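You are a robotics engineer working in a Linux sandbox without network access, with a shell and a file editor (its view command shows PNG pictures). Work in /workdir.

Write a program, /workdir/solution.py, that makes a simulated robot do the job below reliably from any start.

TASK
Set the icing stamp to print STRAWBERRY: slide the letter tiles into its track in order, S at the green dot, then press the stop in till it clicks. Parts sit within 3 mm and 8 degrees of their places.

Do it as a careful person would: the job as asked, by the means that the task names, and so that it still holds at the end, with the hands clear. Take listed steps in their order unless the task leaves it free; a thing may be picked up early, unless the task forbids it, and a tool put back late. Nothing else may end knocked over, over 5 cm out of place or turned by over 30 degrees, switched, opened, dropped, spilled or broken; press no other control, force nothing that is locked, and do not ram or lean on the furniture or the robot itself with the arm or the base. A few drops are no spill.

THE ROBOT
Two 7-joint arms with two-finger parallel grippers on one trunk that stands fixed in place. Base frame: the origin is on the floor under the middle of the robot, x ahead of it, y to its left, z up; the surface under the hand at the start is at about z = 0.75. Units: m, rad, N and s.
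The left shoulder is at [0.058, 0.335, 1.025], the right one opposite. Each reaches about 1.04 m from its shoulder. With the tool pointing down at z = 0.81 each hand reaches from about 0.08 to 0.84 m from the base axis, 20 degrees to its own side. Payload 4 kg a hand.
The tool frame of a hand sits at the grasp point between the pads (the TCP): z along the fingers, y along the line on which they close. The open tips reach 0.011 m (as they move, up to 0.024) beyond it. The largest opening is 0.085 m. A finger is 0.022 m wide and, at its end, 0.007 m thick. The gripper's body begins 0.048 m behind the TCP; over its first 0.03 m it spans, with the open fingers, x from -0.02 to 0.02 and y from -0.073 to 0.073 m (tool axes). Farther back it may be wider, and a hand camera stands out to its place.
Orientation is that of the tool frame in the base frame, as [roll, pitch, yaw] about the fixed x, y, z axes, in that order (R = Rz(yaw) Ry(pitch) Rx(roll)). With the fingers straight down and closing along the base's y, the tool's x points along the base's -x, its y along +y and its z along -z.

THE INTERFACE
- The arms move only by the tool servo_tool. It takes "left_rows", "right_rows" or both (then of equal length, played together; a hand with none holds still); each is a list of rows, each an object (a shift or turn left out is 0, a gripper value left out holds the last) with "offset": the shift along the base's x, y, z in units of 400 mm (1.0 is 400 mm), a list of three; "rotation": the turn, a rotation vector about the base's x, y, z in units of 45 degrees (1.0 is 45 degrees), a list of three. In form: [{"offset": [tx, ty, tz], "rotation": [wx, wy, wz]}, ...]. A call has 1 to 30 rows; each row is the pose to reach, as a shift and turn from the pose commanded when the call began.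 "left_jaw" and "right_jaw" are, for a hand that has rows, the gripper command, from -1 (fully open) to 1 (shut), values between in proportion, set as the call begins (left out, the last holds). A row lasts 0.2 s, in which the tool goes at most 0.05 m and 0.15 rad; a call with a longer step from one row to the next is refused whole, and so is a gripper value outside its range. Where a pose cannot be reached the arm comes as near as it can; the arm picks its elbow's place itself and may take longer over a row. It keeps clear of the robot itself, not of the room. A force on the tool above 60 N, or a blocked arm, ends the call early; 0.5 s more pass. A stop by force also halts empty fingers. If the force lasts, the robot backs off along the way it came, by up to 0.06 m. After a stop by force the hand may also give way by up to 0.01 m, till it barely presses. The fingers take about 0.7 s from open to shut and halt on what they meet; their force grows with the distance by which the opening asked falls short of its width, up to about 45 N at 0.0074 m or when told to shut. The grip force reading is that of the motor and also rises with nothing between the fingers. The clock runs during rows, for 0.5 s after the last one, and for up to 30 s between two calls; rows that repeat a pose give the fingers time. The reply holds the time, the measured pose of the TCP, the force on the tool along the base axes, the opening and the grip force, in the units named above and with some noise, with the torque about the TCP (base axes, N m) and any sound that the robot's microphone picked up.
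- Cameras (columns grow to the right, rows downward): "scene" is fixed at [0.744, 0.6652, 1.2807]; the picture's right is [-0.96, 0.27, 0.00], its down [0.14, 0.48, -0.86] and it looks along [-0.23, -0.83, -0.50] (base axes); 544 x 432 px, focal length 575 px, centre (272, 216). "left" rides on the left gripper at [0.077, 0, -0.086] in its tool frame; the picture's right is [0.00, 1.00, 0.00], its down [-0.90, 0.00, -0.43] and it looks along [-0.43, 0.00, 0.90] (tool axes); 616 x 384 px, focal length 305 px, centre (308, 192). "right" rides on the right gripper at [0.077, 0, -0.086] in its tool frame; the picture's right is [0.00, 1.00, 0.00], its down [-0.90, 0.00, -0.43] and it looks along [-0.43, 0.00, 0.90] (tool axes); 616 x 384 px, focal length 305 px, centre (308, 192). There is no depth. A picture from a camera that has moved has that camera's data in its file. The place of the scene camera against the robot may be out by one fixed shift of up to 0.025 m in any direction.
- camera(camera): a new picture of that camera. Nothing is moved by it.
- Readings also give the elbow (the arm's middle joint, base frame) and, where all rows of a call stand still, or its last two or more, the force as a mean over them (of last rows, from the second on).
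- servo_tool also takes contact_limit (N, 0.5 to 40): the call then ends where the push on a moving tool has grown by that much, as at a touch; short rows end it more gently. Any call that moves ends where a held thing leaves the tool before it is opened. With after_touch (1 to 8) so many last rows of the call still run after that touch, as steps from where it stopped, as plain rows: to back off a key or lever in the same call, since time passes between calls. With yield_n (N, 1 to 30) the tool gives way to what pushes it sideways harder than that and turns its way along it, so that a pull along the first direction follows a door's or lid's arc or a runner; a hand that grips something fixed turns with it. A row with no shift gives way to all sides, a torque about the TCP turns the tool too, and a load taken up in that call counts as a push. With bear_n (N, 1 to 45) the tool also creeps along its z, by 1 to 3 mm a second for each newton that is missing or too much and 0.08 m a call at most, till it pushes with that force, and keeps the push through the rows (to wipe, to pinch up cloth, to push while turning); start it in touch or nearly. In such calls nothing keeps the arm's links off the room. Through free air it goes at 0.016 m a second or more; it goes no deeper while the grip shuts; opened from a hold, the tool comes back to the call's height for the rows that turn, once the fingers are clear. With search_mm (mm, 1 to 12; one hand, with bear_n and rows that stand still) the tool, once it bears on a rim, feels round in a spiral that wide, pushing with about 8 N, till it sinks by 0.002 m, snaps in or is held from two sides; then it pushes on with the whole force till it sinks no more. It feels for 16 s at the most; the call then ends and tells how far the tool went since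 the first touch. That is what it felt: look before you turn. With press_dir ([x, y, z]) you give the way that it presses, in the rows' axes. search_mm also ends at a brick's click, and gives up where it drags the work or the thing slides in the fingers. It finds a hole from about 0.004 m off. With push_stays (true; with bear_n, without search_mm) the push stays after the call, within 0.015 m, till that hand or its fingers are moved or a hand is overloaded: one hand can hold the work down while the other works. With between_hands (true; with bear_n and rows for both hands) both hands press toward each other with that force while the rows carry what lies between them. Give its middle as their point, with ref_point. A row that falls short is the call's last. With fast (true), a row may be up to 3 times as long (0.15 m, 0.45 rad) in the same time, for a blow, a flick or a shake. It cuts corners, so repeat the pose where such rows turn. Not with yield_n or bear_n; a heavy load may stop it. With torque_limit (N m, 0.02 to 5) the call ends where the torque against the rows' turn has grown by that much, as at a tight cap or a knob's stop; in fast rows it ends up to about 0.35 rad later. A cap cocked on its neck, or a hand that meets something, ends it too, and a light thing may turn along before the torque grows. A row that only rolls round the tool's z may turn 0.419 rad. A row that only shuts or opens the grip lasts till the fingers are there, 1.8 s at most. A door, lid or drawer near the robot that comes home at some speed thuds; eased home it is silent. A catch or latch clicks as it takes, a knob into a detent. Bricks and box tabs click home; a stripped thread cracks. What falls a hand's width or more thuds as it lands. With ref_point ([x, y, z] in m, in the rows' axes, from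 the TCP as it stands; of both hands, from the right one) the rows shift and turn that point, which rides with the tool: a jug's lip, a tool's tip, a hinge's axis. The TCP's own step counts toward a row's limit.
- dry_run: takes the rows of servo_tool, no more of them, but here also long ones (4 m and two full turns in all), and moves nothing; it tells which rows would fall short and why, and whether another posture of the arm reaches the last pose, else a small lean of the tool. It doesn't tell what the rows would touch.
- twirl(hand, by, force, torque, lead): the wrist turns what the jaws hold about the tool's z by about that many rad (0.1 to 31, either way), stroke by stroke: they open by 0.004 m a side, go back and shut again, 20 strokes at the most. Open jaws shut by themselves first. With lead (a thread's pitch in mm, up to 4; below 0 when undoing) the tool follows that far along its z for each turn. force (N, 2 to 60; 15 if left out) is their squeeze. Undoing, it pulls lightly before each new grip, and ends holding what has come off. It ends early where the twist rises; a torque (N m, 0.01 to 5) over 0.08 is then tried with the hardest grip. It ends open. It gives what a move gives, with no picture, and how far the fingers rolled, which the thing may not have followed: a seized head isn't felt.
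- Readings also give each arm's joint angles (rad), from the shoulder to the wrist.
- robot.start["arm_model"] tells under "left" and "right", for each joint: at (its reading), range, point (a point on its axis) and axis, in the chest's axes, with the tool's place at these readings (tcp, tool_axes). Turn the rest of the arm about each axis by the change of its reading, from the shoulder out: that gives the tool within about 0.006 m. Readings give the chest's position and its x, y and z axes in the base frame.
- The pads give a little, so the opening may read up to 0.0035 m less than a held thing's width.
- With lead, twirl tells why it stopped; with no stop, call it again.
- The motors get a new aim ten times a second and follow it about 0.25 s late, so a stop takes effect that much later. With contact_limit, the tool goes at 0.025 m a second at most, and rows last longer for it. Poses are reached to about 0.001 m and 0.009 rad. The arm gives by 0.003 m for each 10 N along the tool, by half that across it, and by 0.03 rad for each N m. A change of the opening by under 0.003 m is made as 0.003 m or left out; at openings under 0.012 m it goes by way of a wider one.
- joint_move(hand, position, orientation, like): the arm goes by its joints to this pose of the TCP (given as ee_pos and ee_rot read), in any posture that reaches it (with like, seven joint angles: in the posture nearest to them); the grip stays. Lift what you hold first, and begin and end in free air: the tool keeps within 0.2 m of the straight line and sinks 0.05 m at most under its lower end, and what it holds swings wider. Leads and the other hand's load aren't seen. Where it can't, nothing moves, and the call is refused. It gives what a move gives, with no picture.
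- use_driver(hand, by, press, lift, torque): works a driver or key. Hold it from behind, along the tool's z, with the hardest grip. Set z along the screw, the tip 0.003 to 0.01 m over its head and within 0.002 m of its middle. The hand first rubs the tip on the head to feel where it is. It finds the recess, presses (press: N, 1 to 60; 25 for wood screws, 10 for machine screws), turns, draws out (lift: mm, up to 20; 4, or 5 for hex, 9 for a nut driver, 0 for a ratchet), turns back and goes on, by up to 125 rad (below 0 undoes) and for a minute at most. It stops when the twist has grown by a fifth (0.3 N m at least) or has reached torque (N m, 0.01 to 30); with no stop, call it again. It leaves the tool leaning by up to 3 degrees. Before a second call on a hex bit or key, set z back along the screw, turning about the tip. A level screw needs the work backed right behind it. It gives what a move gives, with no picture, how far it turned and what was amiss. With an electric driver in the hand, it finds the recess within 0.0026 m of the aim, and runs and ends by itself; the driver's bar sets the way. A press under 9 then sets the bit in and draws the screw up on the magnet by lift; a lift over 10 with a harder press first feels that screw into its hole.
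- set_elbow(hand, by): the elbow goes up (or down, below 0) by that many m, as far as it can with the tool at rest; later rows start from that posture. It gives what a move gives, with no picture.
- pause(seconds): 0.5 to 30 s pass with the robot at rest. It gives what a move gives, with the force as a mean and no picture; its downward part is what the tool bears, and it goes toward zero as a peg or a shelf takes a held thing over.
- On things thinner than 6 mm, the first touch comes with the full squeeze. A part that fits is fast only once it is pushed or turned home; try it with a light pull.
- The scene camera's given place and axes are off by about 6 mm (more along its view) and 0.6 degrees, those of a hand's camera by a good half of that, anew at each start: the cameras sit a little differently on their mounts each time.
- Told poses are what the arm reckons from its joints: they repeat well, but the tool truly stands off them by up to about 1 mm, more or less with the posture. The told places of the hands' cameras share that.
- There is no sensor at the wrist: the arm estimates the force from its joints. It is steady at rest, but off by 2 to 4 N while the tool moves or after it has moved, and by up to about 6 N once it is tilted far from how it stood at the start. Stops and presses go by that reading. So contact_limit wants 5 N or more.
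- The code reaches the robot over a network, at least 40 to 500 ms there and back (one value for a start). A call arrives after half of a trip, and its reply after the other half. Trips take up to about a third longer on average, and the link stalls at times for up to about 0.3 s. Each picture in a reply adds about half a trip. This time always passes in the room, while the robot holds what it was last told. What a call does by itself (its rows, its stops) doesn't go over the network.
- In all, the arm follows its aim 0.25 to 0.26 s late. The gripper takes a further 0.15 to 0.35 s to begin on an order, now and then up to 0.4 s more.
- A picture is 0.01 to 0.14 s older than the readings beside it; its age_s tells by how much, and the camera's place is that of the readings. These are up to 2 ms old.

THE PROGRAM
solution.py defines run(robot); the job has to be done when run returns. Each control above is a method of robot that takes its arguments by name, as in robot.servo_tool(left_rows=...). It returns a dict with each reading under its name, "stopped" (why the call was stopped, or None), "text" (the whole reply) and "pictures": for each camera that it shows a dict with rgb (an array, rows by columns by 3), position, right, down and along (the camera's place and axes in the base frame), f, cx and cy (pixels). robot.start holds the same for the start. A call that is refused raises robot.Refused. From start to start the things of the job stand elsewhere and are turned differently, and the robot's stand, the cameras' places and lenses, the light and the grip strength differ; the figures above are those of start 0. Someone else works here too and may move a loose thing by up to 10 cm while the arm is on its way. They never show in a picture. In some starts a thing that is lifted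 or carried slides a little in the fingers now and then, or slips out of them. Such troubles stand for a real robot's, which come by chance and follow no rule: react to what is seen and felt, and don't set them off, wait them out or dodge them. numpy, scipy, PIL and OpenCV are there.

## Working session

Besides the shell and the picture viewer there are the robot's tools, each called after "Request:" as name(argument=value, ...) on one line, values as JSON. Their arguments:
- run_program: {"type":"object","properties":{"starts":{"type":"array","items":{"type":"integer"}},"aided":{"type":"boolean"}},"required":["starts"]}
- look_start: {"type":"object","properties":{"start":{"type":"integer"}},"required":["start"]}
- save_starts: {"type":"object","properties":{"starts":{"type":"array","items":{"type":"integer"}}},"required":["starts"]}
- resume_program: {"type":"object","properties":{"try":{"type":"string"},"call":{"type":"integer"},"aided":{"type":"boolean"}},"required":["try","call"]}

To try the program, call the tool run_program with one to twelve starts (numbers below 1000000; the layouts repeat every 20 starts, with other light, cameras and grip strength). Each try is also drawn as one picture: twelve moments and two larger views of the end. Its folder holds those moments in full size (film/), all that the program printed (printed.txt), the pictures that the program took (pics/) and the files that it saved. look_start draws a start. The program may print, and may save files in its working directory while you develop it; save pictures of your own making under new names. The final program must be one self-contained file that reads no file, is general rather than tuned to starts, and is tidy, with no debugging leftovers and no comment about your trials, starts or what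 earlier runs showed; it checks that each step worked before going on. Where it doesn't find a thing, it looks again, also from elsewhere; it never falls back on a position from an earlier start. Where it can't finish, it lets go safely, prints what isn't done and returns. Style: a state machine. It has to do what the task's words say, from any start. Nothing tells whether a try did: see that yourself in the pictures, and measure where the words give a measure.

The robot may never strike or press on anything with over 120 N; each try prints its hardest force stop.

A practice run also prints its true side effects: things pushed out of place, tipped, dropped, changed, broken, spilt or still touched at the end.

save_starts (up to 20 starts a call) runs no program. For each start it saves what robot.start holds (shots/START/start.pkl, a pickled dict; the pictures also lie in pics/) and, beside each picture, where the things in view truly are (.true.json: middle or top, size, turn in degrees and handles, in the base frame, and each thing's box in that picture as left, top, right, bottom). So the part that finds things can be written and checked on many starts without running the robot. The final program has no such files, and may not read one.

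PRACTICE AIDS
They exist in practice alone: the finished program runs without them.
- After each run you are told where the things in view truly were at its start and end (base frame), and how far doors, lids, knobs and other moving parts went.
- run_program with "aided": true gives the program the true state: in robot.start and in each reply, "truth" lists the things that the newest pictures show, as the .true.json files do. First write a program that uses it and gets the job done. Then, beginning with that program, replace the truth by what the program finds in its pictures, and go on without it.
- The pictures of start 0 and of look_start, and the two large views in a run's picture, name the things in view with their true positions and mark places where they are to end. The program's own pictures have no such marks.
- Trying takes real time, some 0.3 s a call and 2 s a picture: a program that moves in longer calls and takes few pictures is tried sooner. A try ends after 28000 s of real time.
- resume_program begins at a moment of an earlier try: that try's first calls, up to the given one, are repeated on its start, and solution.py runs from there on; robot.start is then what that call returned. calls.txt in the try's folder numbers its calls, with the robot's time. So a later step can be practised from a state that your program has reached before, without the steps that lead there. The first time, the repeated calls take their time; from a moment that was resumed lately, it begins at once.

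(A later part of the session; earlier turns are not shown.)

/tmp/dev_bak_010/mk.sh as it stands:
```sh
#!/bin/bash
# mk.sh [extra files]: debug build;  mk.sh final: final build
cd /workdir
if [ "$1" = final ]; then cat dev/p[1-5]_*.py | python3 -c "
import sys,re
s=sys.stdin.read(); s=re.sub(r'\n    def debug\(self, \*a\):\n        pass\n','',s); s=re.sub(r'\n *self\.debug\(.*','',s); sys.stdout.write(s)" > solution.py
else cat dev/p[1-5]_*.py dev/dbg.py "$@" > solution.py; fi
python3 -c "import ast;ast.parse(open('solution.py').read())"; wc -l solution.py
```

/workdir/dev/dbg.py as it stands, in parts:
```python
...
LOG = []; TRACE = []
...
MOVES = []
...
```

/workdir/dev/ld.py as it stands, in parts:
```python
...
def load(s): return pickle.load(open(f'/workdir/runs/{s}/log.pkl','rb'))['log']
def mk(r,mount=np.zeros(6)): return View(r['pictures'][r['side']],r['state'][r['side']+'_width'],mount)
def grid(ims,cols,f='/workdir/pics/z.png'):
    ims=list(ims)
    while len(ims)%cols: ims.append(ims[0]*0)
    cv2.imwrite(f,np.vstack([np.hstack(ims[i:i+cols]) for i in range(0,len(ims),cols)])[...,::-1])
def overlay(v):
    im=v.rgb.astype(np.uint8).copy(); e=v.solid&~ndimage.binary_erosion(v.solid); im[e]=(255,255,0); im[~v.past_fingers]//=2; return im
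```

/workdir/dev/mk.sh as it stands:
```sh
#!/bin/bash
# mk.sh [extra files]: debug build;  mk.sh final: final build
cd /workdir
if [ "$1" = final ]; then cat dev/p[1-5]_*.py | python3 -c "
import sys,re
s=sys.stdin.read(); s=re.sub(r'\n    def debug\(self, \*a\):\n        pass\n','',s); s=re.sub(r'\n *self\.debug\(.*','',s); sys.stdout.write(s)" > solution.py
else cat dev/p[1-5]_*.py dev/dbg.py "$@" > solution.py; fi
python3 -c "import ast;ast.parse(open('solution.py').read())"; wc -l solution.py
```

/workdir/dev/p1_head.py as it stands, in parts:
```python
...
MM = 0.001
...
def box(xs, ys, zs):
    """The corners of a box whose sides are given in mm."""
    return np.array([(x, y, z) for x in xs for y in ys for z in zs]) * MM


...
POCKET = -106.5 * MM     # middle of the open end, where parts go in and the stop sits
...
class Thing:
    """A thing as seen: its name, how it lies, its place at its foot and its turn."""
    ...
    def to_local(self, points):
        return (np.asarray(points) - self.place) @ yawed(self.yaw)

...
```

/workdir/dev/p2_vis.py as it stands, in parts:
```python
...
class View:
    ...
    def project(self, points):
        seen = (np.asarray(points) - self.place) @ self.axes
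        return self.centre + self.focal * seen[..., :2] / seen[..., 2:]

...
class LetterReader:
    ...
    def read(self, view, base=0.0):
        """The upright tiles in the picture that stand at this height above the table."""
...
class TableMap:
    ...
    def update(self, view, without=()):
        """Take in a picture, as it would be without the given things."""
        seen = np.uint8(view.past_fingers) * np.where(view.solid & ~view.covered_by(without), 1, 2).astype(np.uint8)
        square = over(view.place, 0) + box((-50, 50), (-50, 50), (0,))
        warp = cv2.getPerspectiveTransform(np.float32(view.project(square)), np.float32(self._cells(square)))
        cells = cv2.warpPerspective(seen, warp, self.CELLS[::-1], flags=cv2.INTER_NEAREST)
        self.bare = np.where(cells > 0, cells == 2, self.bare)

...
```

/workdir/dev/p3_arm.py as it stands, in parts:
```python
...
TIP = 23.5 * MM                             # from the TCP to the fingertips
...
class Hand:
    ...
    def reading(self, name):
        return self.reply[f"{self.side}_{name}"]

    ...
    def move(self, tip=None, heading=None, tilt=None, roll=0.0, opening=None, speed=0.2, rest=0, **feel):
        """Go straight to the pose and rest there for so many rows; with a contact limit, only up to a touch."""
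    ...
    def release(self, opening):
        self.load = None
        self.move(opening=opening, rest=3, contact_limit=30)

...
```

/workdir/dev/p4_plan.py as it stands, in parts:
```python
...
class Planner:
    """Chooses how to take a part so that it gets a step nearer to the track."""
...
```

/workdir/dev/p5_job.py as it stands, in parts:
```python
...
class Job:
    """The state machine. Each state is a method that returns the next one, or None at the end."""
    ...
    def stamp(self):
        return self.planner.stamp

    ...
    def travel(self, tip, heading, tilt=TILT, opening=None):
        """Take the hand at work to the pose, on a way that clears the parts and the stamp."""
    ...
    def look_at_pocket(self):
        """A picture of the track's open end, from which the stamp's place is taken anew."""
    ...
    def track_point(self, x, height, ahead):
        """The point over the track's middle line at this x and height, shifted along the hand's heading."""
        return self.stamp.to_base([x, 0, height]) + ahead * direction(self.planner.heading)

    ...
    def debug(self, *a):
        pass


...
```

```bash
cd /workdir; cat dev/p5_job.py
```

```text
# ---------------------------------------------------------------- the job

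CLOSE, HIGH = 0.19, 0.28  # camera heights for a close look and for an overview
OVERVIEW = [(0.59, 0.18), (0.74, 0.2), (0.74, -0.1), (0.59, -0.14), (0.44, -0.14), (0.44, 0.16)]
FARTHER = [(x, y) for y in (0.4, 0.03, -0.33) for x in (0.3, 0.45, 0.6, 0.75)]
STEPS_ALLOWED = 120       # states gone through for one part
SEARCHES_ALLOWED = 3      # fruitless searches of the whole table for one part


def spelled(tiles):
    return "".join(tile.name for tile in tiles)


class Job:
    """The state machine. Each state is a method that returns the next one, or None at the end."""

    def __init__(self, robot):
        self.troubles = (Setback, robot.Refused, ValueError, cv2.error)
        self.hands = [Hand(robot, "left"), Hand(robot, "right")]
        self.hand = None          # the hand at work; the other one is parked
        self.reader, self.table = LetterReader(), TableMap()
        self.overview = []        # the first pictures, each with the place it was taken from
        self.planner = None
        self.parts = []           # the loose parts that are known
        self.part = None          # the part in work
        self.plan = None
        self.looked_with = set()  # the hands that have had a close look at it
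        self.ahead = 0.0          # how far the fingertips are ahead of its middle
        self.above = 0.0          # and above its foot
        self.oriented = None      # the S, where it was last known which way round it stands
        self.last_seen = None     # where to begin a search
        self.count = 0            # tiles in the track
        self.clicked = False
        self.steps = self.searches = 0

    def run(self):
        state = self.survey
        while state and self.steps < STEPS_ALLOWED and self.searches < SEARCHES_ALLOWED:
            self.steps += 1
            try:
                state = state()
            except self.troubles as trouble:
                print(f"Setback with the {self.wanted}: {trouble}")
                state = self.recover
        if state:
            self.give_up()

    @property
    def stamp(self):
        return self.planner.stamp

    @property
    def wanted(self):
        return WORD[self.count] if self.count < len(WORD) else "stop"

    def wanted_is_known(self):
        """Whether all the loose parts that could come next are accounted for."""
        return sum(part.name == self.wanted for part in self.parts) >= max(WORD[self.count:].count(self.wanted), 1)

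    # ---- moving and looking

    def use(self, hand):
        """Make this the hand at work."""
        if hand is not self.hand:
            next(other for other in self.hands if other is not hand).park()
            self.hand = hand

    def travel(self, tip, heading, tilt=TILT, opening=None):
        """Take the hand at work to the pose, on a way that clears the parts and the stamp."""
        hand, speed = self.hand, 0.2 if self.hand.load is None else 0.12
        over_stamp = hand.load is None or self.planner.crosses_stamp(hand.aim_tip, tip)
        level = FULL_STAMP + 6 * MM if over_stamp else LOW_THINGS + 10 * MM
        level += max(hand.hang(t) for t in np.linspace(hand.angles()[1], tilt, 5))
        hand.rise(level)
        goal = over(tip, max(tip[2] - TABLE, level))
        stops, tangled = hand.route(goal, heading, tilt)
        if tangled > 0.3 and hand.load is None:
            hand.park()
            stops, _ = hand.route(goal, heading, tilt)
        for place, angles in stops:
            hand.move(place, *angles, opening=opening, speed=speed)
        if tip[2] < goal[2] - MM:
            hand.move(tip, speed=speed / 2)

    def look(self, place, height, heading=0.0, opening=None):
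        """A picture from over the place, at about this heading, or None if the hand can't get there."""
        headings = heading + np.radians([0] + [side * turn for turn in range(15, 150, 15) for side in (1, -1)])
        for heading in headings:
            tip = tip_under_camera(place, height, heading)
            if self.hand.strain(tip, heading) < math.inf:
                self.travel(tip, heading, opening=opening)
                return self.hand.picture()
        return None

    def look_aslant(self, place, bearing):
        """A picture of the place from that side of it, or None if the hand can't get there."""
        camera = place + 0.1 * direction(bearing)
        headings = [wrap(bearing + np.radians(turn)) for turn in (105, 130, -105, -130)]
        heading = min(headings, key=lambda h: self.hand.strain(tip_under_camera(camera, CLOSE, h), h))
        view = self.look(camera, CLOSE, heading)
        return view if view and view.shows(place + box((-14, 14), (-14, 14), (0, 25))).all() else None

    def look_from_any_hand(self, place, height):
        headings = np.radians([0, -30, 30, -60, 60])
        for hand in sorted(self.hands, key=lambda hand: hand is not self.hand):
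            if any(hand.strain(tip_under_camera(place, height, h), h) < math.inf for h in headings):
                self.use(hand)
                return self.look(place, height, opening=0.02)
        return None

    def observe(self, view):
        """Bring the map and the list of loose parts up to date with a picture; gives the parts in it."""
        self.table.update(view)
        seen = [part for part in self.reader.read(view) + find_stops(view)
                if not self.planner.at_stamp(view.relevelled(over(part.place, 23 * MM), FLOOR + 23 * MM))]
        for part in list(self.parts):
            middle = over(part.place, 12 * MM)
            gone = view.shows(middle) and sample(view.solid, view.project(middle)) < 0.5
            if gone or any(distance(part.place, other.place) < 15 * MM for other in seen):
                self.parts.remove(part)
        self.parts += seen
        return seen

    def locate_stamp(self, places):
        """Look from these places till the stamp is found."""
        for place in places:
            if (view := self.look_from_any_hand(place, HIGH)) and (stamp := find_stamp(view)):
                self.planner = Planner(self.table, stamp, self.hands)
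                return
        self.searches += 1
        raise Setback("the stamp is not to be seen")

    def look_at_pocket(self):
        """A picture of the track's open end, from which the stamp's place is taken anew."""
        for _ in range(4):
            self.use(self.planner.hand)
            self.travel(self.track_point(POCKET, 63 * MM, -45 * MM), self.planner.heading)
            view = self.hand.picture()
            stamp = fit_stamp(view, self.stamp)
            inner, outer = (sample(view.solid, view.project(stamp.to_base(box((x,), range(-15, 16, 3), (16,))))).mean()
                            for x in (-124, -130))
            if stamp.score > 0.6 and inner > 0.8 and outer < 0.7:
                shift = distance(stamp.to_base([POCKET, 0, 0]), self.stamp.to_base([POCKET, 0, 0]))
                self.planner.stamp = stamp
                if shift < 8 * MM:
                    self.observe(view)
                    return view
            elif self.hand.load is None:
                middle = self.stamp.place[:2]
                self.locate_stamp([middle - (0.06, 0), middle - (0.15, 0), middle + (0.02, 0), *OVERVIEW, *FARTHER])
            else:
                break
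        raise Setback("the stamp is not where it was")

    def look_at_stamp(self):
        """A picture of the whole stamp, whose place is known."""
        view = self.look(self.track_point(-10 * MM, 0, -30 * MM), 0.22, self.planner.heading) or self.hand.picture()
        if (stamp := fit_stamp(view, self.stamp)).score > 0.6:
            self.planner.stamp = stamp
        return view

    def row(self, view):
        """The tiles in the track, from the dot's end on, with their places and turns in the stamp's frame."""
        tiles = [Thing(tile.name, self.stamp.to_local(tile.place),
                       wrap(tile.yaw - self.stamp.yaw, np.pi if tile.name == "S" else 2 * np.pi))
                 for tile in self.reader.read(view, FLOOR)]
        return sorted((tile for tile in tiles if abs(tile.place[1]) < 8 * MM and abs(tile.place[0]) < 0.12),
                      key=lambda tile: -tile.place[0])

    def newest_tile(self):
        """The wanted tile, if it stands in the track behind the ones before it."""
        for look in (self.look_at_pocket, self.look_at_stamp):
            row = self.row(look())[-3:]
            self.debug('row', [(t.name, (t.place[:2] / MM).round(1), round(np.degrees(t.yaw))) for t in row])
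            if spelled(row) == WORD[:self.count + 1][-3:]:
                return row[-1]
        return None

    def track_point(self, x, height, ahead):
        """The point over the track's middle line at this x and height, shifted along the hand's heading."""
        return self.stamp.to_base([x, 0, height]) + ahead * direction(self.planner.heading)

    # ---- states: finding things

    def survey(self):
        """Look over the table, set both cameras right on their mounts, and find the stamp and the parts."""
        left, right = self.hands
        self.use(left)
        self.overview = [(place, view) for place in OVERVIEW if (view := self.look(place, HIGH, opening=0.02))]
        views = [view for _, view in self.overview]
        sightings = [(view, tile) for view in views for tile in self.reader.read(view)]
        tiles = [tile for _, tile in sightings]
        self.calibrate(left, tiles, sightings)
        self.calibrate(right, tiles, [])
        for view in views:
            view.set_mount(left.mount)
        if stamp := best_of(filter(None, map(find_stamp, views))):
            self.planner = Planner(self.table, stamp, self.hands)
        else:
            self.locate_stamp(FARTHER + OVERVIEW)
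        for view in views:
            self.observe(view)
        self.look_at_pocket()
        return self.choose

    def calibrate(self, hand, tiles, sightings):
        """Find how the camera sits on the hand, from the same letters seen at several headings."""
        stands = [(-1.1, 0.21), (-0.3, HIGH), (0.3, CLOSE), (1.1, 0.21)]

        def drawback(tile):
            strains = [hand.strain(tip_under_camera(tile.place - 0.05 * direction(h), z, h), h) for h, z in stands]
            return np.minimum(strains, 3).sum() - 0.2 * sum(distance(tile.place, t.place) < 0.07 for t in tiles)

        self.use(hand)
        for tile in sorted(tiles, key=drawback)[:12:3]:
            for heading, height in stands:
                if view := self.look(tile.place - 0.05 * direction(heading), height, heading, opening=0.02):
                    sightings += [(view, seen) for seen in self.reader.read(view)]
            if (mount := fit_mount(sightings)) is not None:
                hand.mount = mount
                return
        print(f"Too few letters were seen to set the {hand.side} camera right; its told pose is used.")

    def choose(self):
        """Settle on the part to take next, or search if one is missing."""
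        if self.wanted_is_known():
            parts = [part for part in self.parts if part.name == self.wanted]
        else:
            parts = [part for part in self.parts if part.name == "tile" and self.wanted != "stop"]
        if not parts:
            return self.search
        plans = [(plan, part) for part in parts if (plan := self.planner.plan(part, self.hands, self.hands))]
        if not plans:
            self.parts = [part for part in self.parts if part not in parts]
            self.searches += 1
            raise Setback("it is out of reach")
        self.plan, self.part = min(plans, key=lambda pair: pair[0].cost)
        self.last_seen, self.looked_with = self.part.place, set()
        return self.inspect

    def search(self):
        """Look for the wanted part round where it was last, then all over the table."""
        shifts = [(-0.07, 0), (-0.2, 0), (0.04, 0.1), (0.04, -0.1)]
        near = [] if self.last_seen is None else [self.last_seen[:2] + shift for shift in shifts]
        examined = []
        for view in filter(None, (self.look_from_any_hand(place, HIGH) for place in near + OVERVIEW + FARTHER)):
            self.observe(view)
            for stray in find_strays(view, self.parts + [self.stamp]):
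                whole = view.shows(stray + box((-25, 25), (-25, 25), (0,))).all()
                new = all(distance(stray, other) > 15 * MM for other in examined)
                on_table = not self.planner.at_stamp(view.relevelled(stray, 35 * MM))
                if whole and new and on_table and not self.wanted_is_known():
                    examined.append(stray)
                    if (part := self.examine(stray)) and (part.name == "stop") == (self.wanted == "stop"):
                        return self.choose
            if self.wanted_is_known():
                return self.choose
        return self.compare

    def examine(self, place):
        """Find out from several sides what lies at the place; gives it if it is a fallen part."""
        top = self.look_from_any_hand(place - (0.025, 0, 0), CLOSE)
        if top is None:
            return None
        self.observe(top)
        place = min(find_strays(top, self.parts + [self.stamp]), key=lambda p: distance(p, place), default=None)
        if place is None or distance(place, top.place) > 0.06:
            return None
        views = [top] + [view for bearing in (-90, 180, 90) if (view := self.look_aslant(place, np.radians(bearing)))]
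        part = fit_fallen(views, place)
        self.debug('examined', part.name, part.lie, part.place / MM, np.degrees(part.yaw), part.score)
        if part.score < 0.5 or part.name == "tile" and part.lie == "upright":
            return None
        self.parts.append(part)
        return part

    def compare(self):
        """Take the first pictures again: a part that is caught on something else shows as a change."""
        self.look_at_pocket()
        known = [Thing(tile.name, self.stamp.to_base(tile.place), self.stamp.yaw + tile.yaw)
                 for tile in self.row(self.look_at_stamp())[:self.count]]
        self.use(self.hands[0])
        changes = []
        for place, before in self.overview:
            view = self.look(place, HIGH, opening=0.02)
            if view and np.linalg.norm(view.place - before.place) < 1.5 * MM:
                self.observe(view)
                changes += [(view, change) for change in find_changes(view, before, known + self.parts)]
        self.debug('changes', [(change / MM).round() for _, change in changes])
        if self.wanted_is_known():
            return self.choose
        self.searches += 1
        if not changes:
            raise Setback("it is not to be seen")
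        view, change = min(changes, key=lambda pair: distance(pair[0].place, pair[1]))
        on_stamp = view.relevelled(change, 36 * MM)
        return self.rescue(over(on_stamp, 24 * MM) if self.planner.at_stamp(on_stamp) else over(change, MM))

    def rescue(self, place):
        """The state that takes a part that is caught at this place to the bare table."""
        self.part = Thing("stop" if self.wanted == "stop" else "tile", place, self.stamp.yaw, lie="caught")
        self.plan = self.planner.rescue(self.part, self.hands)
        if self.plan is None:
            raise Setback("it is caught out of reach")
        self.use(self.plan.grip.hand)
        return self.grip

    # ---- states: taking a part

    def inspect(self):
        """Look at the part from close above, and plan the grip from that."""
        grip, old = self.plan.grip, self.part
        self.use(grip.hand)
        self.looked_with.add(grip.hand)
        view = self.look(old.place - 25 * MM * direction(grip.heading), CLOSE, grip.heading, grip.opening)
        seen = self.observe(view) if view else []
        if old in self.parts:
            self.parts.remove(old)
            if view and old.lie != "upright" and (part := fit_outline([view], old)).score > 0.5:
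                seen.append(part)
                self.parts.append(part)
        self.part = next((p for p in seen if p.name == old.name and distance(p.place, old.place) < 15 * MM), None)
        if self.part is None:
            return self.choose
        self.table.update(view, without=[self.part])
        looked_aside = self.part.name == "S" and self.orient(self.part)
        self.plan = self.planner.plan(self.part, self.hands, self.hands)
        if self.plan and self.plan.grip.hand is not self.hand and self.plan.grip.hand in self.looked_with:
            self.plan = self.planner.plan(self.part, [self.hand], self.hands)
        if self.plan is None:
            raise Setback("it is out of reach")
        return self.grip if self.plan.grip.hand is self.hand and not looked_aside else self.inspect

    def orient(self, tile):
        """Tell which way round the S stands by the small letter on its front. Tells whether that took looks."""
        known = self.oriented
        if known and distance(known.place, tile.place) < 6 * MM and abs(wrap(tile.yaw - known.yaw, np.pi)) < 0.3:
            tile.yaw = known.yaw + wrap(tile.yaw - known.yaw, np.pi)
            return False
        marks = {-1: 0.0, 1: 0.0}
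        for aside, side in ((a, s) for a in (0, 0.5, -0.5) for s in (-1, 1)):
            if view := self.look_aslant(tile.place, tile.yaw + side * QUARTER + aside):
                seen = self.reader.refine(view, tile)
                if seen.score < 0.6:
                    self.observe(view)
                    raise Setback("it is no longer where it was")
                marks[side] = max(marks[side], side_mark(view, seen, side))
            if side == 1 and abs(marks[1] - marks[-1]) > 0.01:
                break
        self.debug('marks', round(marks[-1], 4), round(marks[1], 4), str(marks))
        tile.yaw += np.pi * (marks[1] > marks[-1])
        self.oriented = tile
        return True

    def grip(self):
        """Take the part, and check by the opening that it is held."""
        grip, hand, part = self.plan.grip, self.hand, self.part
        start = FULL_STAMP + 10 * MM if self.planner.crosses_stamp(grip.tip, grip.tip) else LOW_THINGS + 15 * MM
        self.travel(over(grip.tip, start + part.place[2] - TABLE), grip.heading, grip.tilt, grip.opening)
        self.planner.failed.append(grip)
        hand.move(grip.tip, speed=0.025, contact_limit=8)
        if hand.tip[2] > grip.tip[2] + (16 * MM if part.lie == "caught" else 4 * MM):
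            raise Setback("the fingers met something on the way down")
        hand.move(opening=0, rest=3, contact_limit=30)
        self.debug('width', hand.reading('width') / MM, hand.tip / MM)
        if not 14 * MM < hand.reading("width") < 38 * MM:
            hand.release(grip.opening + 5 * MM)
            raise Setback("the fingers did not close on it")
        self.planner.failed.pop()
        self.parts = [other for other in self.parts if other is not part]
        self.oriented = None
        hand.load = (part.to_base(np.vstack(part.solids)) - hand.tip) @ hand.axes
        self.ahead = (hand.tip - part.place) @ direction(grip.heading)
        self.above = hand.tip[2] - part.place[2]
        if self.plan.release:
            return self.put_down
        return self.insert_stop if part.name == "stop" else self.insert_tile

    def put_down(self):
        """Set the held part on a free spot of the table."""
        hand, release, grip, part = self.hand, self.plan.release, self.plan.grip, self.part
        for _ in range(4):
            if release is None:
                break
            view = self.look(release.tip - 30 * MM * direction(release.heading), CLOSE, release.heading)
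            if view:
                self.observe(view)
            if not self.table.taken(release.tip + box(*[range(-24, 25, 6)] * 2, (0,))).any():
                break
            release = self.planner.any_release(hand, release.tip, release.tilt)
        if release is None:
            raise Setback("there is no free spot to put it down")
        tip = over(release.tip, max(hand.hang(release.tilt), FINGER_HALF_WIDTH + 2 * MM))
        self.travel(tip + 12 * MM * UP, release.heading, release.tilt)
        hand.move(tip + 0.3 * MM * UP, speed=0.02, contact_limit=6)
        self.debug('down', hand.tip / MM, tip / MM, hand.reading('wrist_force'), hand.reading('width') / MM)
        self.last_seen = hand.tip
        hand.release(hand.reading("width") + 14 * MM)
        hand.rise(FULL_STAMP + 10 * MM)
        if release.tilt == grip.tilt and part.lie != "caught":
            turn = release.heading - grip.heading
            place = over(tip + yawed(turn) @ (part.place - grip.tip), 0)
            self.parts.append(Thing(part.name, place, part.yaw + turn, lie=part.lie))
            self.oriented = self.parts[-1] if part.name == "S" else None
        return self.choose

    # ---- states: at the stamp

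    def insert_tile(self):
        """Lower the held tile into the open end of the track and slide it under the rails."""
        hand = self.hand
        view = self.look_at_pocket()
        heading = self.planner.heading
        expected = Thing(self.part.name, hand.tip - self.ahead * direction(heading) - self.above * UP, self.stamp.yaw)
        held = self.reader.refine(view, expected)
        shift = (held.place - expected.place) @ direction(heading)
        at_foot = front_edge_shift(view, expected.place, heading)
        self.debug('held', held.score, expected.to_local(held.place)[0] / MM, shift / MM, at_foot / MM, np.degrees(held.yaw - expected.yaw))
        if held.score < 0.55 or abs(shift) > 4 * MM or abs(held.yaw - expected.yaw) > 0.12:
            raise Setback("it does not sit right in the fingers")
        ahead = self.ahead - (at_foot if abs(at_foot - shift) < 1.5 * MM else shift)
        start, height = POCKET - MM, FLOOR + self.above + MM
        hand.move(self.track_point(start, height + 18 * MM, ahead), heading, speed=0.08)
        for ahead in ahead + np.array([0, 1.2, -1.2]) * MM:
            hand.move(self.track_point(start, height, ahead), speed=0.02, contact_limit=8)
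            self.debug('lowered', self.stamp.to_local(hand.tip) / MM, hand.reading('wrist_force'))
            if hand.tip[2] - TABLE < height + 5 * MM:
                break
            hand.rise(height + 14 * MM)
        else:
            raise Setback("it does not go into the track")
        hand.release(23.5 * MM)
        end = min(-68 * MM, FIRST_PLACE - self.count * PITCH - 15 * MM)
        hand.move(self.track_point(start, height, ahead + 2 * MM), speed=0.02, contact_limit=12)
        hand.move(self.track_point(end, height, ahead + 2 * MM), speed=0.025, contact_limit=12)
        self.debug('slid', self.stamp.to_local(hand.tip) / MM, hand.reading('wrist_force'))
        hand.move(hand.aim_tip - 1.5 * MM * direction(self.stamp.yaw), contact_limit=12)
        self.last_seen = hand.tip
        return self.check_row

    def check_row(self):
        """See that the wanted tile stands right and far enough along the track; push it on if it doesn't."""
        home = FIRST_PLACE - self.count * PITCH
        goal, slack = (home, 1.2 * MM) if self.count >= len(WORD) - 2 else (-70 * MM, 4 * MM)
        for _ in range(5):
            tile = self.newest_tile()
            if tile is None:
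                return self.choose
            if abs(tile.yaw) > np.radians(7.5):
                return self.rescue(self.stamp.to_base([*tile.place[:2], 24 * MM]))
            if tile.place[0] > goal - slack:
                self.count += 1
                self.steps = self.searches = 0
                return self.choose
            self.push(tile.place[0], goal)
        raise Setback("it does not slide along the track")

    def push(self, start, end):
        """Push the tile at this x of the track on to that one, low down, with the shut fingers' corner."""
        hand, behind, height, ahead = self.hand, 18 * MM, 39 * MM, 9 * MM
        roll = -self.planner.side * np.radians(18)
        self.travel(self.track_point(start - behind - 4 * MM, 60 * MM, ahead), self.planner.heading, opening=0)
        hand.move(roll=roll, rest=1)
        hand.move(self.track_point(start - behind - 4 * MM, height, ahead), roll=roll, speed=0.025, contact_limit=8)
        hand.move(self.track_point(end - behind + 0.5 * MM, height, ahead), roll=roll, speed=0.015, contact_limit=10)
        self.debug('pushed', self.stamp.to_local(hand.tip) / MM, hand.reading('wrist_force'))
        hand.move(hand.aim_tip - 4 * MM * direction(self.stamp.yaw), roll=roll, contact_limit=12)

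    def insert_stop(self):
        """Hold the stop just over the open end of the track and let it sink in."""
        hand = self.hand
        view = self.look_at_pocket()
        heading = self.planner.heading
        shift = front_edge_shift(view, hand.tip - self.ahead * direction(heading) - self.above * UP, heading)
        self.debug('held', shift / MM)
        ahead, height = self.ahead - shift * (abs(shift) < 3 * MM), 31 * MM + self.above
        hand.move(self.track_point(POCKET, height + 10 * MM, ahead), heading, speed=0.06)
        hand.move(self.track_point(POCKET, height, ahead), speed=0.015, contact_limit=8)
        self.debug('lowered', self.stamp.to_local(hand.tip) / MM, hand.reading('wrist_force'))
        hand.release(31 * MM)
        self.last_seen = hand.tip
        return self.press

    def press(self):
        """If the stop sits in the open end of the track, press it in, harder and harder, till it clicks."""
        hand = self.hand
        view = self.look_at_pocket()
        top = self.stamp.to_base(box(range(-114, -98, 3), range(-8, 9, 4), (42,)))
        if np.mean(sample(view.redness, view.project(top)) > 0.04) < 0.8:
            return self.choose
        spot = POCKET - 1.5 * MM
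        self.travel(self.track_point(spot, 62 * MM, 9 * MM), self.planner.heading, opening=0)
        hand.move(rest=2)
        hand.move(self.track_point(spot, 46 * MM, 9 * MM), speed=0.015, contact_limit=6)
        self.debug('touch', self.stamp.to_local(hand.tip) / MM, hand.reading('wrist_force'))
        for force in (20, 30, 38, 45, 45) if hand.tip[2] < TABLE + 50 * MM else ():
            hand.move(rest=12, bear_n=force, press_dir=[0, 0, -1])
            self.debug('press', force, self.stamp.to_local(hand.tip) / MM, hand.reading('wrist_force'), hand.heard_click())
            if hand.heard_click():
                self.clicked = True
                return self.finish
        print("The stop has not clicked; it is taken out again.")
        return self.rescue(self.stamp.to_base([POCKET, 0, 24 * MM]))

    # ---- states: ending, and going on after a setback

    def finish(self):
        """Read the whole row once more and take the hands away."""
        self.hand.rise(70 * MM)
        row = self.row(self.look_at_stamp())
        self.debug('row', [(t.name, (t.place[:2] / MM).round(1), round(np.degrees(t.yaw))) for t in row])
        self.hand.park()
        if spelled(row) == WORD:
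            print(f"Done: the track reads {WORD} from the green dot, and the stop has clicked.")
        else:
            print(f"The stop has clicked, but only {spelled(row)} of {WORD} can be read in the track.")

    def recover(self):
        """Get the hand free, and go on from what the stamp shows."""
        hand = self.hand
        if self.planner is None:
            return self.survey
        if self.clicked:
            return self.finish
        if hand.load is None:
            self.last_seen = hand.tip
        else:
            self.plan.release = self.planner.any_release(hand, hand.tip, TILT)
            self.put_down()
        return self.press if self.wanted == "stop" else self.check_row

    def give_up(self):
        """Set down what is held, take the hands away and tell what is left to do."""
        for hand in self.hands:
            try:
                if hand.load is not None:
                    hand.move(over(hand.tip, hand.hang(hand.angles()[1])), speed=0.02, contact_limit=6)
                    hand.release(hand.reading("width") + 14 * MM)
                hand.park()
            except self.troubles as trouble:
                print(f"The {hand.side} hand could not be taken away: {trouble}")
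        if self.clicked:
            print("The stop has clicked, but the row could not be checked once more.")
        else:
            print(f"Not done: the track holds {WORD[:self.count] or 'nothing'} of {WORD}, and the stop is not in.")

    def debug(self, *a):
        pass


def run(robot):
    Job(robot).run()
```

```bash
cd /workdir; cat dev/ld.py; tail -45 runs/012_start22/trace.txt; sed -n 280,330p runs/012_start22/calls.txt | cut -c1-200
```

```text
import pickle,sys,time,glob
exec(open('/workdir/dev/p1_head.py').read()); exec(open('/workdir/dev/p2_vis.py').read())
np.set_printoptions(precision=4,suppress=True,linewidth=170)
RUNS=['007_start0','008_start1','008_start4','008_start5','008_start6','008_start12','008_start19']
def load(s): return pickle.load(open(f'/workdir/runs/{s}/log.pkl','rb'))['log']
def mk(r,mount=np.zeros(6)): return View(r['pictures'][r['side']],r['state'][r['side']+'_width'],mount)
def grid(ims,cols,f='/workdir/pics/z.png'):
    ims=list(ims)
    while len(ims)%cols: ims.append(ims[0]*0)
    cv2.imwrite(f,np.vstack([np.hstack(ims[i:i+cols]) for i in range(0,len(ims),cols)])[...,::-1])
def overlay(v):
    im=v.rgb.astype(np.uint8).copy(); e=v.solid&~ndimage.binary_erosion(v.solid); im[e]=(255,255,0); im[~v.past_fingers]//=2; return im
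 376.4   pic 49
 376.4   held 0.91 0.7 0.03 -0.2 2.95
 380.1   lowered [-108.      2.85   38.61] [-2.1, 0.1, 1.0]
 385.0   slid [-76.56   4.75  38.81] [-0.3, 1.1, -1.6]
 386.0 check_row 
 388.0   pic 50
 388.0   row [('E', ([-21.6,   0.5]), 3), ('R', ([-41.6,   0.6]), 3), ('R', ([-77.5,   0.3]), 0)]
 395.4   pushed [-78.4    9.41  38.57] [-0.8, 0.4, -0.3]
 398.5   pic 51
 398.5   row [('E', ([-20.6,   0.5]), 3), ('R', ([-40.7,   0.6]), 3), ('R', ([-60.6,   0.4]), 3)]
 398.5 choose 
 398.5 inspect 
 401.7   pic 52
 401.7 grip Y upright [596.45 -77.51] yaw 260 left h -0.17 t 0.45 cost 0.1/0.1
 409.4   width 20.0 [598.13 -77.56 767.56]
 409.4 insert_tile 
 415.3   pic 53
 415.3   held 0.9 0.64 -0.09 -0.16 0.5
 419.0   lowered [-107.29    1.71   38.03] [-1.0, 0.3, -1.4]
 422.9   slid [-95.91   4.1   38.51] [-0.2, 0.0, 0.2]
 423.8 check_row 
 425.9   pic 54
 425.9   row [('R', ([-40.8,   0.6]), 3), ('R', ([-60.7,   0.5]), 3), ('Y', ([-96.7,   0.1]), 0)]
 432.9   pushed [-98.71   8.81  38.98] [0.8, 0.1, -0.7]
 436.2   pic 55
 436.2   row [('R', ([-40.6,   0.5]), 3), ('R', ([-60.5,   0.4]), 4), ('Y', ([-80.8,   0.3]), 4)]
 436.2 choose 
 436.2 inspect 
 439.7   pic 56
 439.7 grip stop upright [532.85 -29.12] yaw 22 left h -1.18 t 0.45 cost 0.2/0.2
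 445.7   width 26.0 [533.86 -30.91 768.58]
 445.7 insert_stop 
 451.7   pic 57
 451.7   held -1.75
 455.4   lowered [-106.55    4.08   49.28] [-1.0, 0.2, -0.5]
 457.1 press 
 459.1   pic 58
 464.6   touch [-107.3     9.16   47.38] [0.4, 0.8, -2.0]
 467.9   press 20 [-106.9    10.26   46.88] [-6.9, 3.0, 19.6] False
 471.2   press 30 [-107.06   10.87   45.94] [-10.9, 3.8, 30.5] True
 471.2 finish 
 474.8   pic 59
 474.8   row [('S', ([98.4,  0.5]), 3), ('T', ([78.5,  0.6]), 3), ('R', ([58.7,  0.6]), 3), ('A', ([38.8,  0.7]), 3), ('W', ([18.9,  0.7]), 3), ('B', ([-1.1,  0.5]), 2), ('E', ([-20.7,   0.5]), 3), ('R', ([-40.8,   0.5]), 3), ('R', ([-60.7,   0.4]), 3), ('Y', ([-80.7,   0.5]), 2)]
 481.2   parked left from [ 0.56  0.61  0.13  1.79  0.41  0.37 -0.86]
[array([ 2.96, -0.51, -5.74,  2.26, -0.88,  3.58]), array([ 3.33, -0.4 ,  3.45,  3.32,  2.98, -0.56])]280 421.6 s servo_tool
281 422.9 s servo_tool
282 423.8 s servo_tool
283 424.8 s servo_tool
284 425.9 s servo_tool
285 426.1 s camera
286 427.5 s servo_tool
287 429.1 s servo_tool
288 430.9 s servo_tool
289 432.9 s servo_tool
290 433.8 s servo_tool
291 434.7 s servo_tool
292 436.2 s servo_tool
293 436.4 s camera
294 439.7 s servo_tool
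295 439.9 s camera
296 441.2 s servo_tool
297 442.1 s servo_tool
298 443.8 s servo_tool
299 445.7 s servo_tool
300 447.5 s servo_tool
301 450.8 s servo_tool
302 451.7 s servo_tool
303 451.9 s camera
304 453.9 s servo_tool
305 455.4 s servo_tool
306 457.1 s servo_tool
307 457.9 s servo_tool
308 459.1 s servo_tool
309 459.2 s camera
310 461.1 s servo_tool
311 462.4 s servo_tool
312 464.6 s servo_tool
313 467.9 s servo_tool
314 471.2 s servo_tool
315 472.3 s servo_tool
316 473.4 s servo_tool
317 474.8 s servo_tool
318 475.0 s camera
319 477.1 s servo_tool
320 481.2 s servo_tool
```

```bash
cd /workdir; for s in 12 20 21 22 23 25 26 27 28 29 30 31; do echo == $s; grep -A12 "insert_stop" runs/012_start$s/trace.txt | grep -E "held|lowered|touch|press [0-9]" | head -8; done
```

```text
== 12
 681.5   held 0.03
 685.4   lowered [-106.17    1.49   49.46] [1.6, 0.8, 0.0]
 695.7   touch [-108.69    9.01   47.21] [2.4, 1.4, 2.4]
 699.1   press 20 [-107.54    9.98   46.01] [-4.1, 4.7, 20.4] True
== 20
 461.7   held -0.69
 465.2   lowered [-105.97    2.82   50.08] [-1.2, 0.2, 0.1]
 475.5   touch [-108.3     8.23   47.29] [1.9, -1.9, 2.2]
 478.8   press 20 [-108.77    9.55   46.87] [-5.6, 1.2, 19.7] False
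 482.1   press 30 [-108.32   10.26   45.75] [-9.8, 0.6, 28.6] True
== 21
 444.5   held -0.15
 447.8   lowered [-105.84    2.52   49.8 ] [0.0, 0.8, 0.2]
 456.0   touch [-107.77    9.65   47.48] [-1.1, -0.6, 0.7]
 459.2   press 20 [-107.29   11.18   46.03] [-6.6, 2.7, 20.3] True
== 22
 451.7   held -1.75
 455.4   lowered [-106.55    4.08   49.28] [-1.0, 0.2, -0.5]
 464.6   touch [-107.3     9.16   47.38] [0.4, 0.8, -2.0]
 467.9   press 20 [-106.9    10.26   46.88] [-6.9, 3.0, 19.6] False
 471.2   press 30 [-107.06   10.87   45.94] [-10.9, 3.8, 30.5] True
== 23
 461.0   held 1.33
 464.5   lowered [-106.53    1.19   48.9 ] [-0.3, -0.6, 0.9]
 473.0   touch [-108.99    9.41   47.56] [-1.0, -0.9, 1.2]
 476.2   press 20 [-109.69   10.7    46.76] [-7.2, -4.0, 19.6] False
 479.5   press 30 [-109.92   11.8    46.65] [-10.3, -5.7, 30.2] False
 482.8   press 38 [-110.07   12.99   45.73] [-12.4, -8.4, 38.1] True
== 25
1080.7   held -1.1
1084.8   lowered [-106.19   -3.31   49.11] [-1.1, -0.9, 1.6]
1095.2   touch [-108.42   -9.37   47.48] [0.6, -2.5, 3.1]
1098.6   press 20 [-107.96  -10.71   47.07] [-4.3, -3.8, 19.8] False
1102.0   press 30 [-107.89  -11.38   46.31] [-7.6, -4.8, 29.6] True
== 26
 447.9   held 0.75
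 452.2   lowered [-105.71    2.03   50.88] [2.0, -1.0, 1.3]
 463.4   touch [-107.74    9.52   47.78] [1.7, -0.3, 3.0]
 467.0   press 20 [-107.93   10.69   46.38] [-4.8, -3.7, 20.3] True
== 27
 441.0   held 0.93
 444.0   lowered [-106.54    1.59   49.18] [-0.5, 0.3, -0.1]
 452.2   touch [-107.52    9.65   47.41] [0.6, -0.9, 2.4]
 455.4   press 20 [-107.34   10.86   46.91] [-7.2, 1.3, 20.5] False
 458.6   press 30 [-107.73   12.28   46.08] [-9.8, 2.7, 29.8] True
== 28
 506.8   held 1.2
 510.1   lowered [-106.46    0.75   49.96] [-0.6, -2.7, -2.6]
 518.5   touch [-107.63    9.4    47.3 ] [-0.2, -2.7, 0.8]
 521.7   press 20 [-107.63   10.61   46.81] [-7.1, 0.7, 19.8] False
 524.9   press 30 [-107.23   11.83   45.66] [-14.1, 3.2, 30.4] True
== 29
 467.4   held -0.13
 470.7   lowered [-106.49    2.37   49.34] [0.4, -0.3, 0.0]
 479.2   touch [-108.32    9.18   47.36] [1.2, -0.2, 1.2]
 482.4   press 20 [-108.69   10.75   47.16] [-6.0, 1.3, 19.4] False
 485.7   press 30 [-108.64   11.86   46.16] [-10.6, 2.5, 29.7] True
== 30
 415.4   held -0.17
 418.4   lowered [-106.08    2.25   49.79] [0.0, 0.4, 0.9]
 426.7   touch [-107.99    9.5    47.31] [1.0, 1.1, 3.5]
 429.8   press 20 [-107.96   10.74   46.91] [-4.2, 2.5, 19.5] False
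 433.0   press 30 [-108.01   11.41   46.12] [-8.0, 2.6, 30.1] True
== 31
 477.7 SETBACK it has slipped out of the fingers at [704.66 113.99 820.86] [ -13.2  -101.65   70.86] j=[0.077, 0.82, -0.38, 1.485, 0.496, 0.459, -0.271] stopped=stopped in row 9 (left hand): the held thing left the tool; the commanded pose is now the measured one
 554.6   held 0.62
 557.9   lowered [-106.85    2.14   49.86] [-2.0, -2.5, 1.0]
 566.2   touch [-107.57    8.95   53.56] [-1.8, -2.2, 0.1]
 575.2 SETBACK it has slipped out of the fingers at [812.98 200.27 816.08] [-107.5     0.18   66.08] j=[-0.241, 1.316, -1.068, 0.658, 0.675, 1.175, 0.874] stopped=stopped in row 3 (left hand): the held thing left the tool; the commanded pose is now the measured one
```

```bash
cd /workdir; cat > dev/mkres.py <<'EOF'
"""mkres.py RUN COUNT body.py -> dev/s_tmp.py : scenario that sets up the job for resume_program."""
import sys,pickle,numpy as np
run,count,body=sys.argv[1:4]
t=float(sys.argv[4]) if len(sys.argv)>4 else 1e9
d=pickle.load(open(f'/workdir/runs/{run}/log.pkl','rb'))
last=open(f'/workdir/runs/{run}/trace.txt').read().splitlines()[-1]
mounts=eval(last.replace('array','np.array'))
st=[r['stamp'] for r in d['log'] if r['stamp'] and r['state']['clock']<=t][-1]
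def plain(x):
    if isinstance(x,dict): return {k:plain(v) for k,v in x.items()}
    return np.asarray(x).tolist()
s=f'''
MODEL={plain(d['model'])!r}
CHEST={list(map(float,d['log'][0]['state'].get('chest position',[0,0,1.0246])))!r}
def setup(robot):
    global JOB
    robot.start.setdefault('arm_model',MODEL); robot.start.setdefault('chest position',CHEST)
    if 'left_ee_pos' not in robot.start: robot.start.update(robot.pause(seconds=0.5))
    job=JOB=Job(robot); job.statename='s'
    for h,m in zip(job.hands,{[m.tolist() for m in mounts]!r}): h.mount=np.array(m)*MM
    job.planner=Planner(job.table,Thing('stamp',np.array({st[0].tolist()!r}),{float(st[1])!r}),job.hands)
    job.hand=job.planner.hand; job.count={count}
    return job
def go(job,state,limit=40):
    for _ in range(limit):
        if not state: return
        try: state=state()
        except job.troubles as e: print('Setback',e); state=job.recover
def run(robot):
    job=setup(robot)
    try: scenario(job)
    except Exception: print(traceback.format_exc())
    finally:
        TRACE.append(str([h.mount*1000 for h in JOB.hands]))
        print('\\n'.join(l for l in TRACE[:-1] if ' pic ' not in l)[:3500])
        open('trace.txt', 'w').write('\\n'.join(TRACE)); pickle.dump({{'log': LOG, 'moves': MOVES, 'model': MODEL}}, open('log.pkl', 'wb'))
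'''
open('/workdir/dev/s_tmp.py','w').write(s+open(body).read())
EOF
cat > dev/b1.py <<'EOF'
def scenario(job):
    hand=job.hand; hand.load=box((-13,13),(-13,13),(-2,20)); job.ahead=2*MM; job.above=18.5*MM
    job.part=Thing('stop',hand.tip,0)
    job.look_at_pocket(); heading=job.planner.heading
    height=31*MM+job.above; ahead=job.ahead+1.75*MM+DY*MM; x=POCKET+DX*MM
    hand.move(job.track_point(x, height + 10 * MM, ahead), heading, speed=0.06)
    hand.move(job.track_point(x, height, ahead), speed=0.015, contact_limit=8)
    job.debug('lowered', job.stamp.to_local(hand.tip) / MM, hand.reading('wrist_force'))
    hand.release(31 * MM)
    job.look_at_pocket()
    job.travel(job.track_point(POCKET-1.5*MM, 66 * MM, 9 * MM), job.planner.heading, opening=0)
    hand.move(rest=2)
    hand.move(job.track_point(POCKET-1.5*MM, 46 * MM, 9 * MM), speed=0.015, contact_limit=6)
    job.debug('touch', job.stamp.to_local(hand.tip) / MM, hand.reading('wrist_force'))
    hand.move(rest=5, bear_n=25, search_mm=4, press_dir=[0,0,-1])
    job.debug('search', job.stamp.to_local(hand.tip) / MM, hand.reading('wrist_force'), hand.reply['text'][:400])
    job.look_at_pocket()
EOF
(echo "DX,DY=-3.0,0"; cat dev/b1.py) > dev/b_tmp.py; python3 dev/mkres.py 012_start22 10 dev/b_tmp.py 452; dev/mk.sh dev/s_tmp.py; python3 - <<'EOF'
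import pickle
d=pickle.load(open('/workdir/runs/012_start22/log.pkl','rb')); print(d['log'][0]['state'].keys()); print(d['log'][0].keys())
EOF
```

```text
1530 solution.py
dict_keys(['stopped', 'clock', 'left_ee_pos', 'left_ee_rot', 'left_wrist_force', 'left_ft_torque', 'left_width', 'left_grip_force', 'left_joint angles', 'left_elbow', 'right_ee_pos', 'right_ee_rot', 'right_wrist_force', 'right_ft_torque', 'right_width', 'right_grip_force', 'right_joint angles', 'right_elbow', "left joints allow a turn about the tool's z of", 'chest position', 'chest axes'])
dict_keys(['stopped', 'text', 'taken', 'truth', 'pictures', 'side', 'state', 'tag', 'mount', 'stamp'])
```

Request:
resume_program(try="012_start22", call=302, aided=true)

```text
start 22: the program ran to its end; ended at 486 s after 14 calls; force stops 0; side effects: st tile9 is still touched; picture: runs/013_start22/film.png
truly, at the start (base frame, m): icing stamp middle [0.664, 0.121, 0.767], turned -88.0 degrees; letter s tile middle [0.572, 0.118, 0.762], turned 110.0 degrees; letter t tile middle [0.607, 0.236, 0.762], turned -96.0 degrees; letter r tile middle [0.53, 0.058, 0.762], turned -179.0 degrees; letter a tile middle [0.545, 0.219, 0.762], turned -16.0 degrees; letter w tile middle [0.484, 0.014, 0.762], turned 45.0 degrees; letter b tile middle [0.523, 0.314, 0.762], turned -120.0 degrees; letter e tile middle [0.596, 0.026, 0.762], turned -72.0 degrees; letter r tile middle [0.502, 0.118, 0.762], turned 58.0 degrees; letter r tile middle [0.583, 0.177, 0.762], turned -88.0 degrees; letter y tile middle [0.597, -0.078, 0.762], turned -100.0 degrees; end stop middle [0.534, -0.029, 0.76], turned -68.0 degrees; strawberry middle [0.641, 0.607, 0.767], turned 172.0 degrees; strawberry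 middle [0.61, 0.652, 0.77], turned -80.0 degrees; icing scraper middle [0.608, 0.35, 0.756], turned -82.0 degrees; strawberry middle [0.686, 0.632, 0.772], turned 70.0 degrees
truly, at the end (base frame, m): icing stamp middle [0.672, 0.126, 0.767], turned -91.0 degrees; letter s tile middle [0.67, 0.028, 0.782], turned -90.0 degrees; letter t tile middle [0.67, 0.048, 0.782], turned -90.0 degrees; letter r tile middle [0.671, 0.068, 0.782], turned -90.0 degrees; letter a tile middle [0.671, 0.087, 0.782], turned -90.0 degrees; letter w tile middle [0.672, 0.107, 0.782], turned -90.0 degrees; letter b tile middle [0.672, 0.127, 0.782], turned -89.0 degrees; letter e tile middle [0.673, 0.147, 0.782], turned -89.0 degrees; letter r tile middle [0.673, 0.188, 0.782], turned -89.0 degrees; letter r tile middle [0.673, 0.167, 0.782], turned -90.0 degrees; letter y tile middle [0.674, 0.208, 0.782], turned -92.0 degrees; end stop middle [0.674, 0.236, 0.785], turned -1.0 degrees; icing scraper middle [0.608, 0.35, 0.756], turned -82.0 degrees; icing spatula middle [0.809, -0.045, 0.764], turned 2.0 degrees; cake carrier base middle [0.95, 0.15, 0.823], turned -90.0 degrees; strawberry puree jug middle [0.785, 0.515, 0.8], turned -30.0 degrees
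truly, parts that move: front carrier clip turns from 0 (shut) to 168 (open) degrees: 166 at the start, 166 to 166 on the way, 166 at the end; turntable platter turns from 0 (shut) to 360 (open) degrees: 0 at the start, 0 to 0 on the way, 0 at the end
Traceback (most recent call last):
  File "solution.py", line 1507, in run
    try: scenario(job)
         ~~~~~~~~^^^^^
  File "solution.py", line 1528, in scenario
    hand.move(rest=5, bear_n=25, search_mm=4, press_dir=[0,0,-1])
    ~~~~~~~~~^^^^^^^^^^^^^^^^^^^^^^^^^^^^^^^^^^^^^^^^^^^^^^^^^^^^
  File "solution.py", line 659, in move
    if self._servo(poses[:20] + poses[-1:] * rest * arrived, **jaw, **feel):
       ~~~~~~~~~~~^^^^^^^^^^^^^^^^^^^^^^^^^^^^^^^^^^^^^^^^^^^^^^^^^^^^^^^^^
  File "solution.py", line 1459, in _servo
    try: return _sv(self, poses, **o)
                ~~~^^^^^^^^^^^^^^^^^^
  File "solution.py", line 702, in _servo
    raise Setback(f"the {self.side} arm was stopped: {stopped}")
<run_path>.Setback: the left arm was stopped: stopped in row 6 (left hand): it sank and bears again, or is held from two sides; the commanded pose is now the measured one

 458.6   lowered [-109.3     3.23   48.98] [-1.3, 2.5, -1.7]
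 467.7   touch [-107.51    8.86   52.88] [-0.1, 1.0, 0.3]
```

```bash
cd /workdir; cat > /tmp/a.py <<'EOF'
exec(open('/workdir/dev/ld.py').read()); exec(open('/workdir/dev/p3_arm.py').read())
ims=[]
for s in (12,20,21,22,23,25,26,27,28,29,30,31):
    L=load(f'012_start{s}')
    r=[r for r in L if r['tag']=='insert_stop'][-1]
    side=r['side']; st=r['state']; A=Rotation.from_euler('xyz',st[side+'_ee_rot']).as_matrix(); tip=np.array(st[side+'_ee_pos'])+TIP*A[:,2]
    T={t['name']:t for t in r['truth']} if isinstance(r['truth'],list) else r['truth']
    if s==12: print(r['truth'][:2] if isinstance(r['truth'],list) else list(r['truth'].items())[:2])
    v=mk(r,r['mount']); c=v.project(tip).astype(int)
    ims.append(cv2.resize(overlay(v)[c[1]-120:c[1]+40,c[0]-80:c[0]+80],None,fx=2,fy=2))
grid(ims,4)
EOF
python3 /tmp/a.py
```

```text
[{'name': 'icing stamp', 'centre': [0.687, -0.013, 0.767], 'size': [0.254, 0.044, 0.035], 'yaw': -89.0, 'tilt': 0, 'foot_top_z': [0.75, 0.785]}, {'name': 'letter s tile', 'centre': [0.688, -0.111, 0.782], 'size': [0.02, 0.026, 0.025], 'yaw': -86.0, 'tilt': 0, 'foot_top_z': [0.77, 0.795]}]
```

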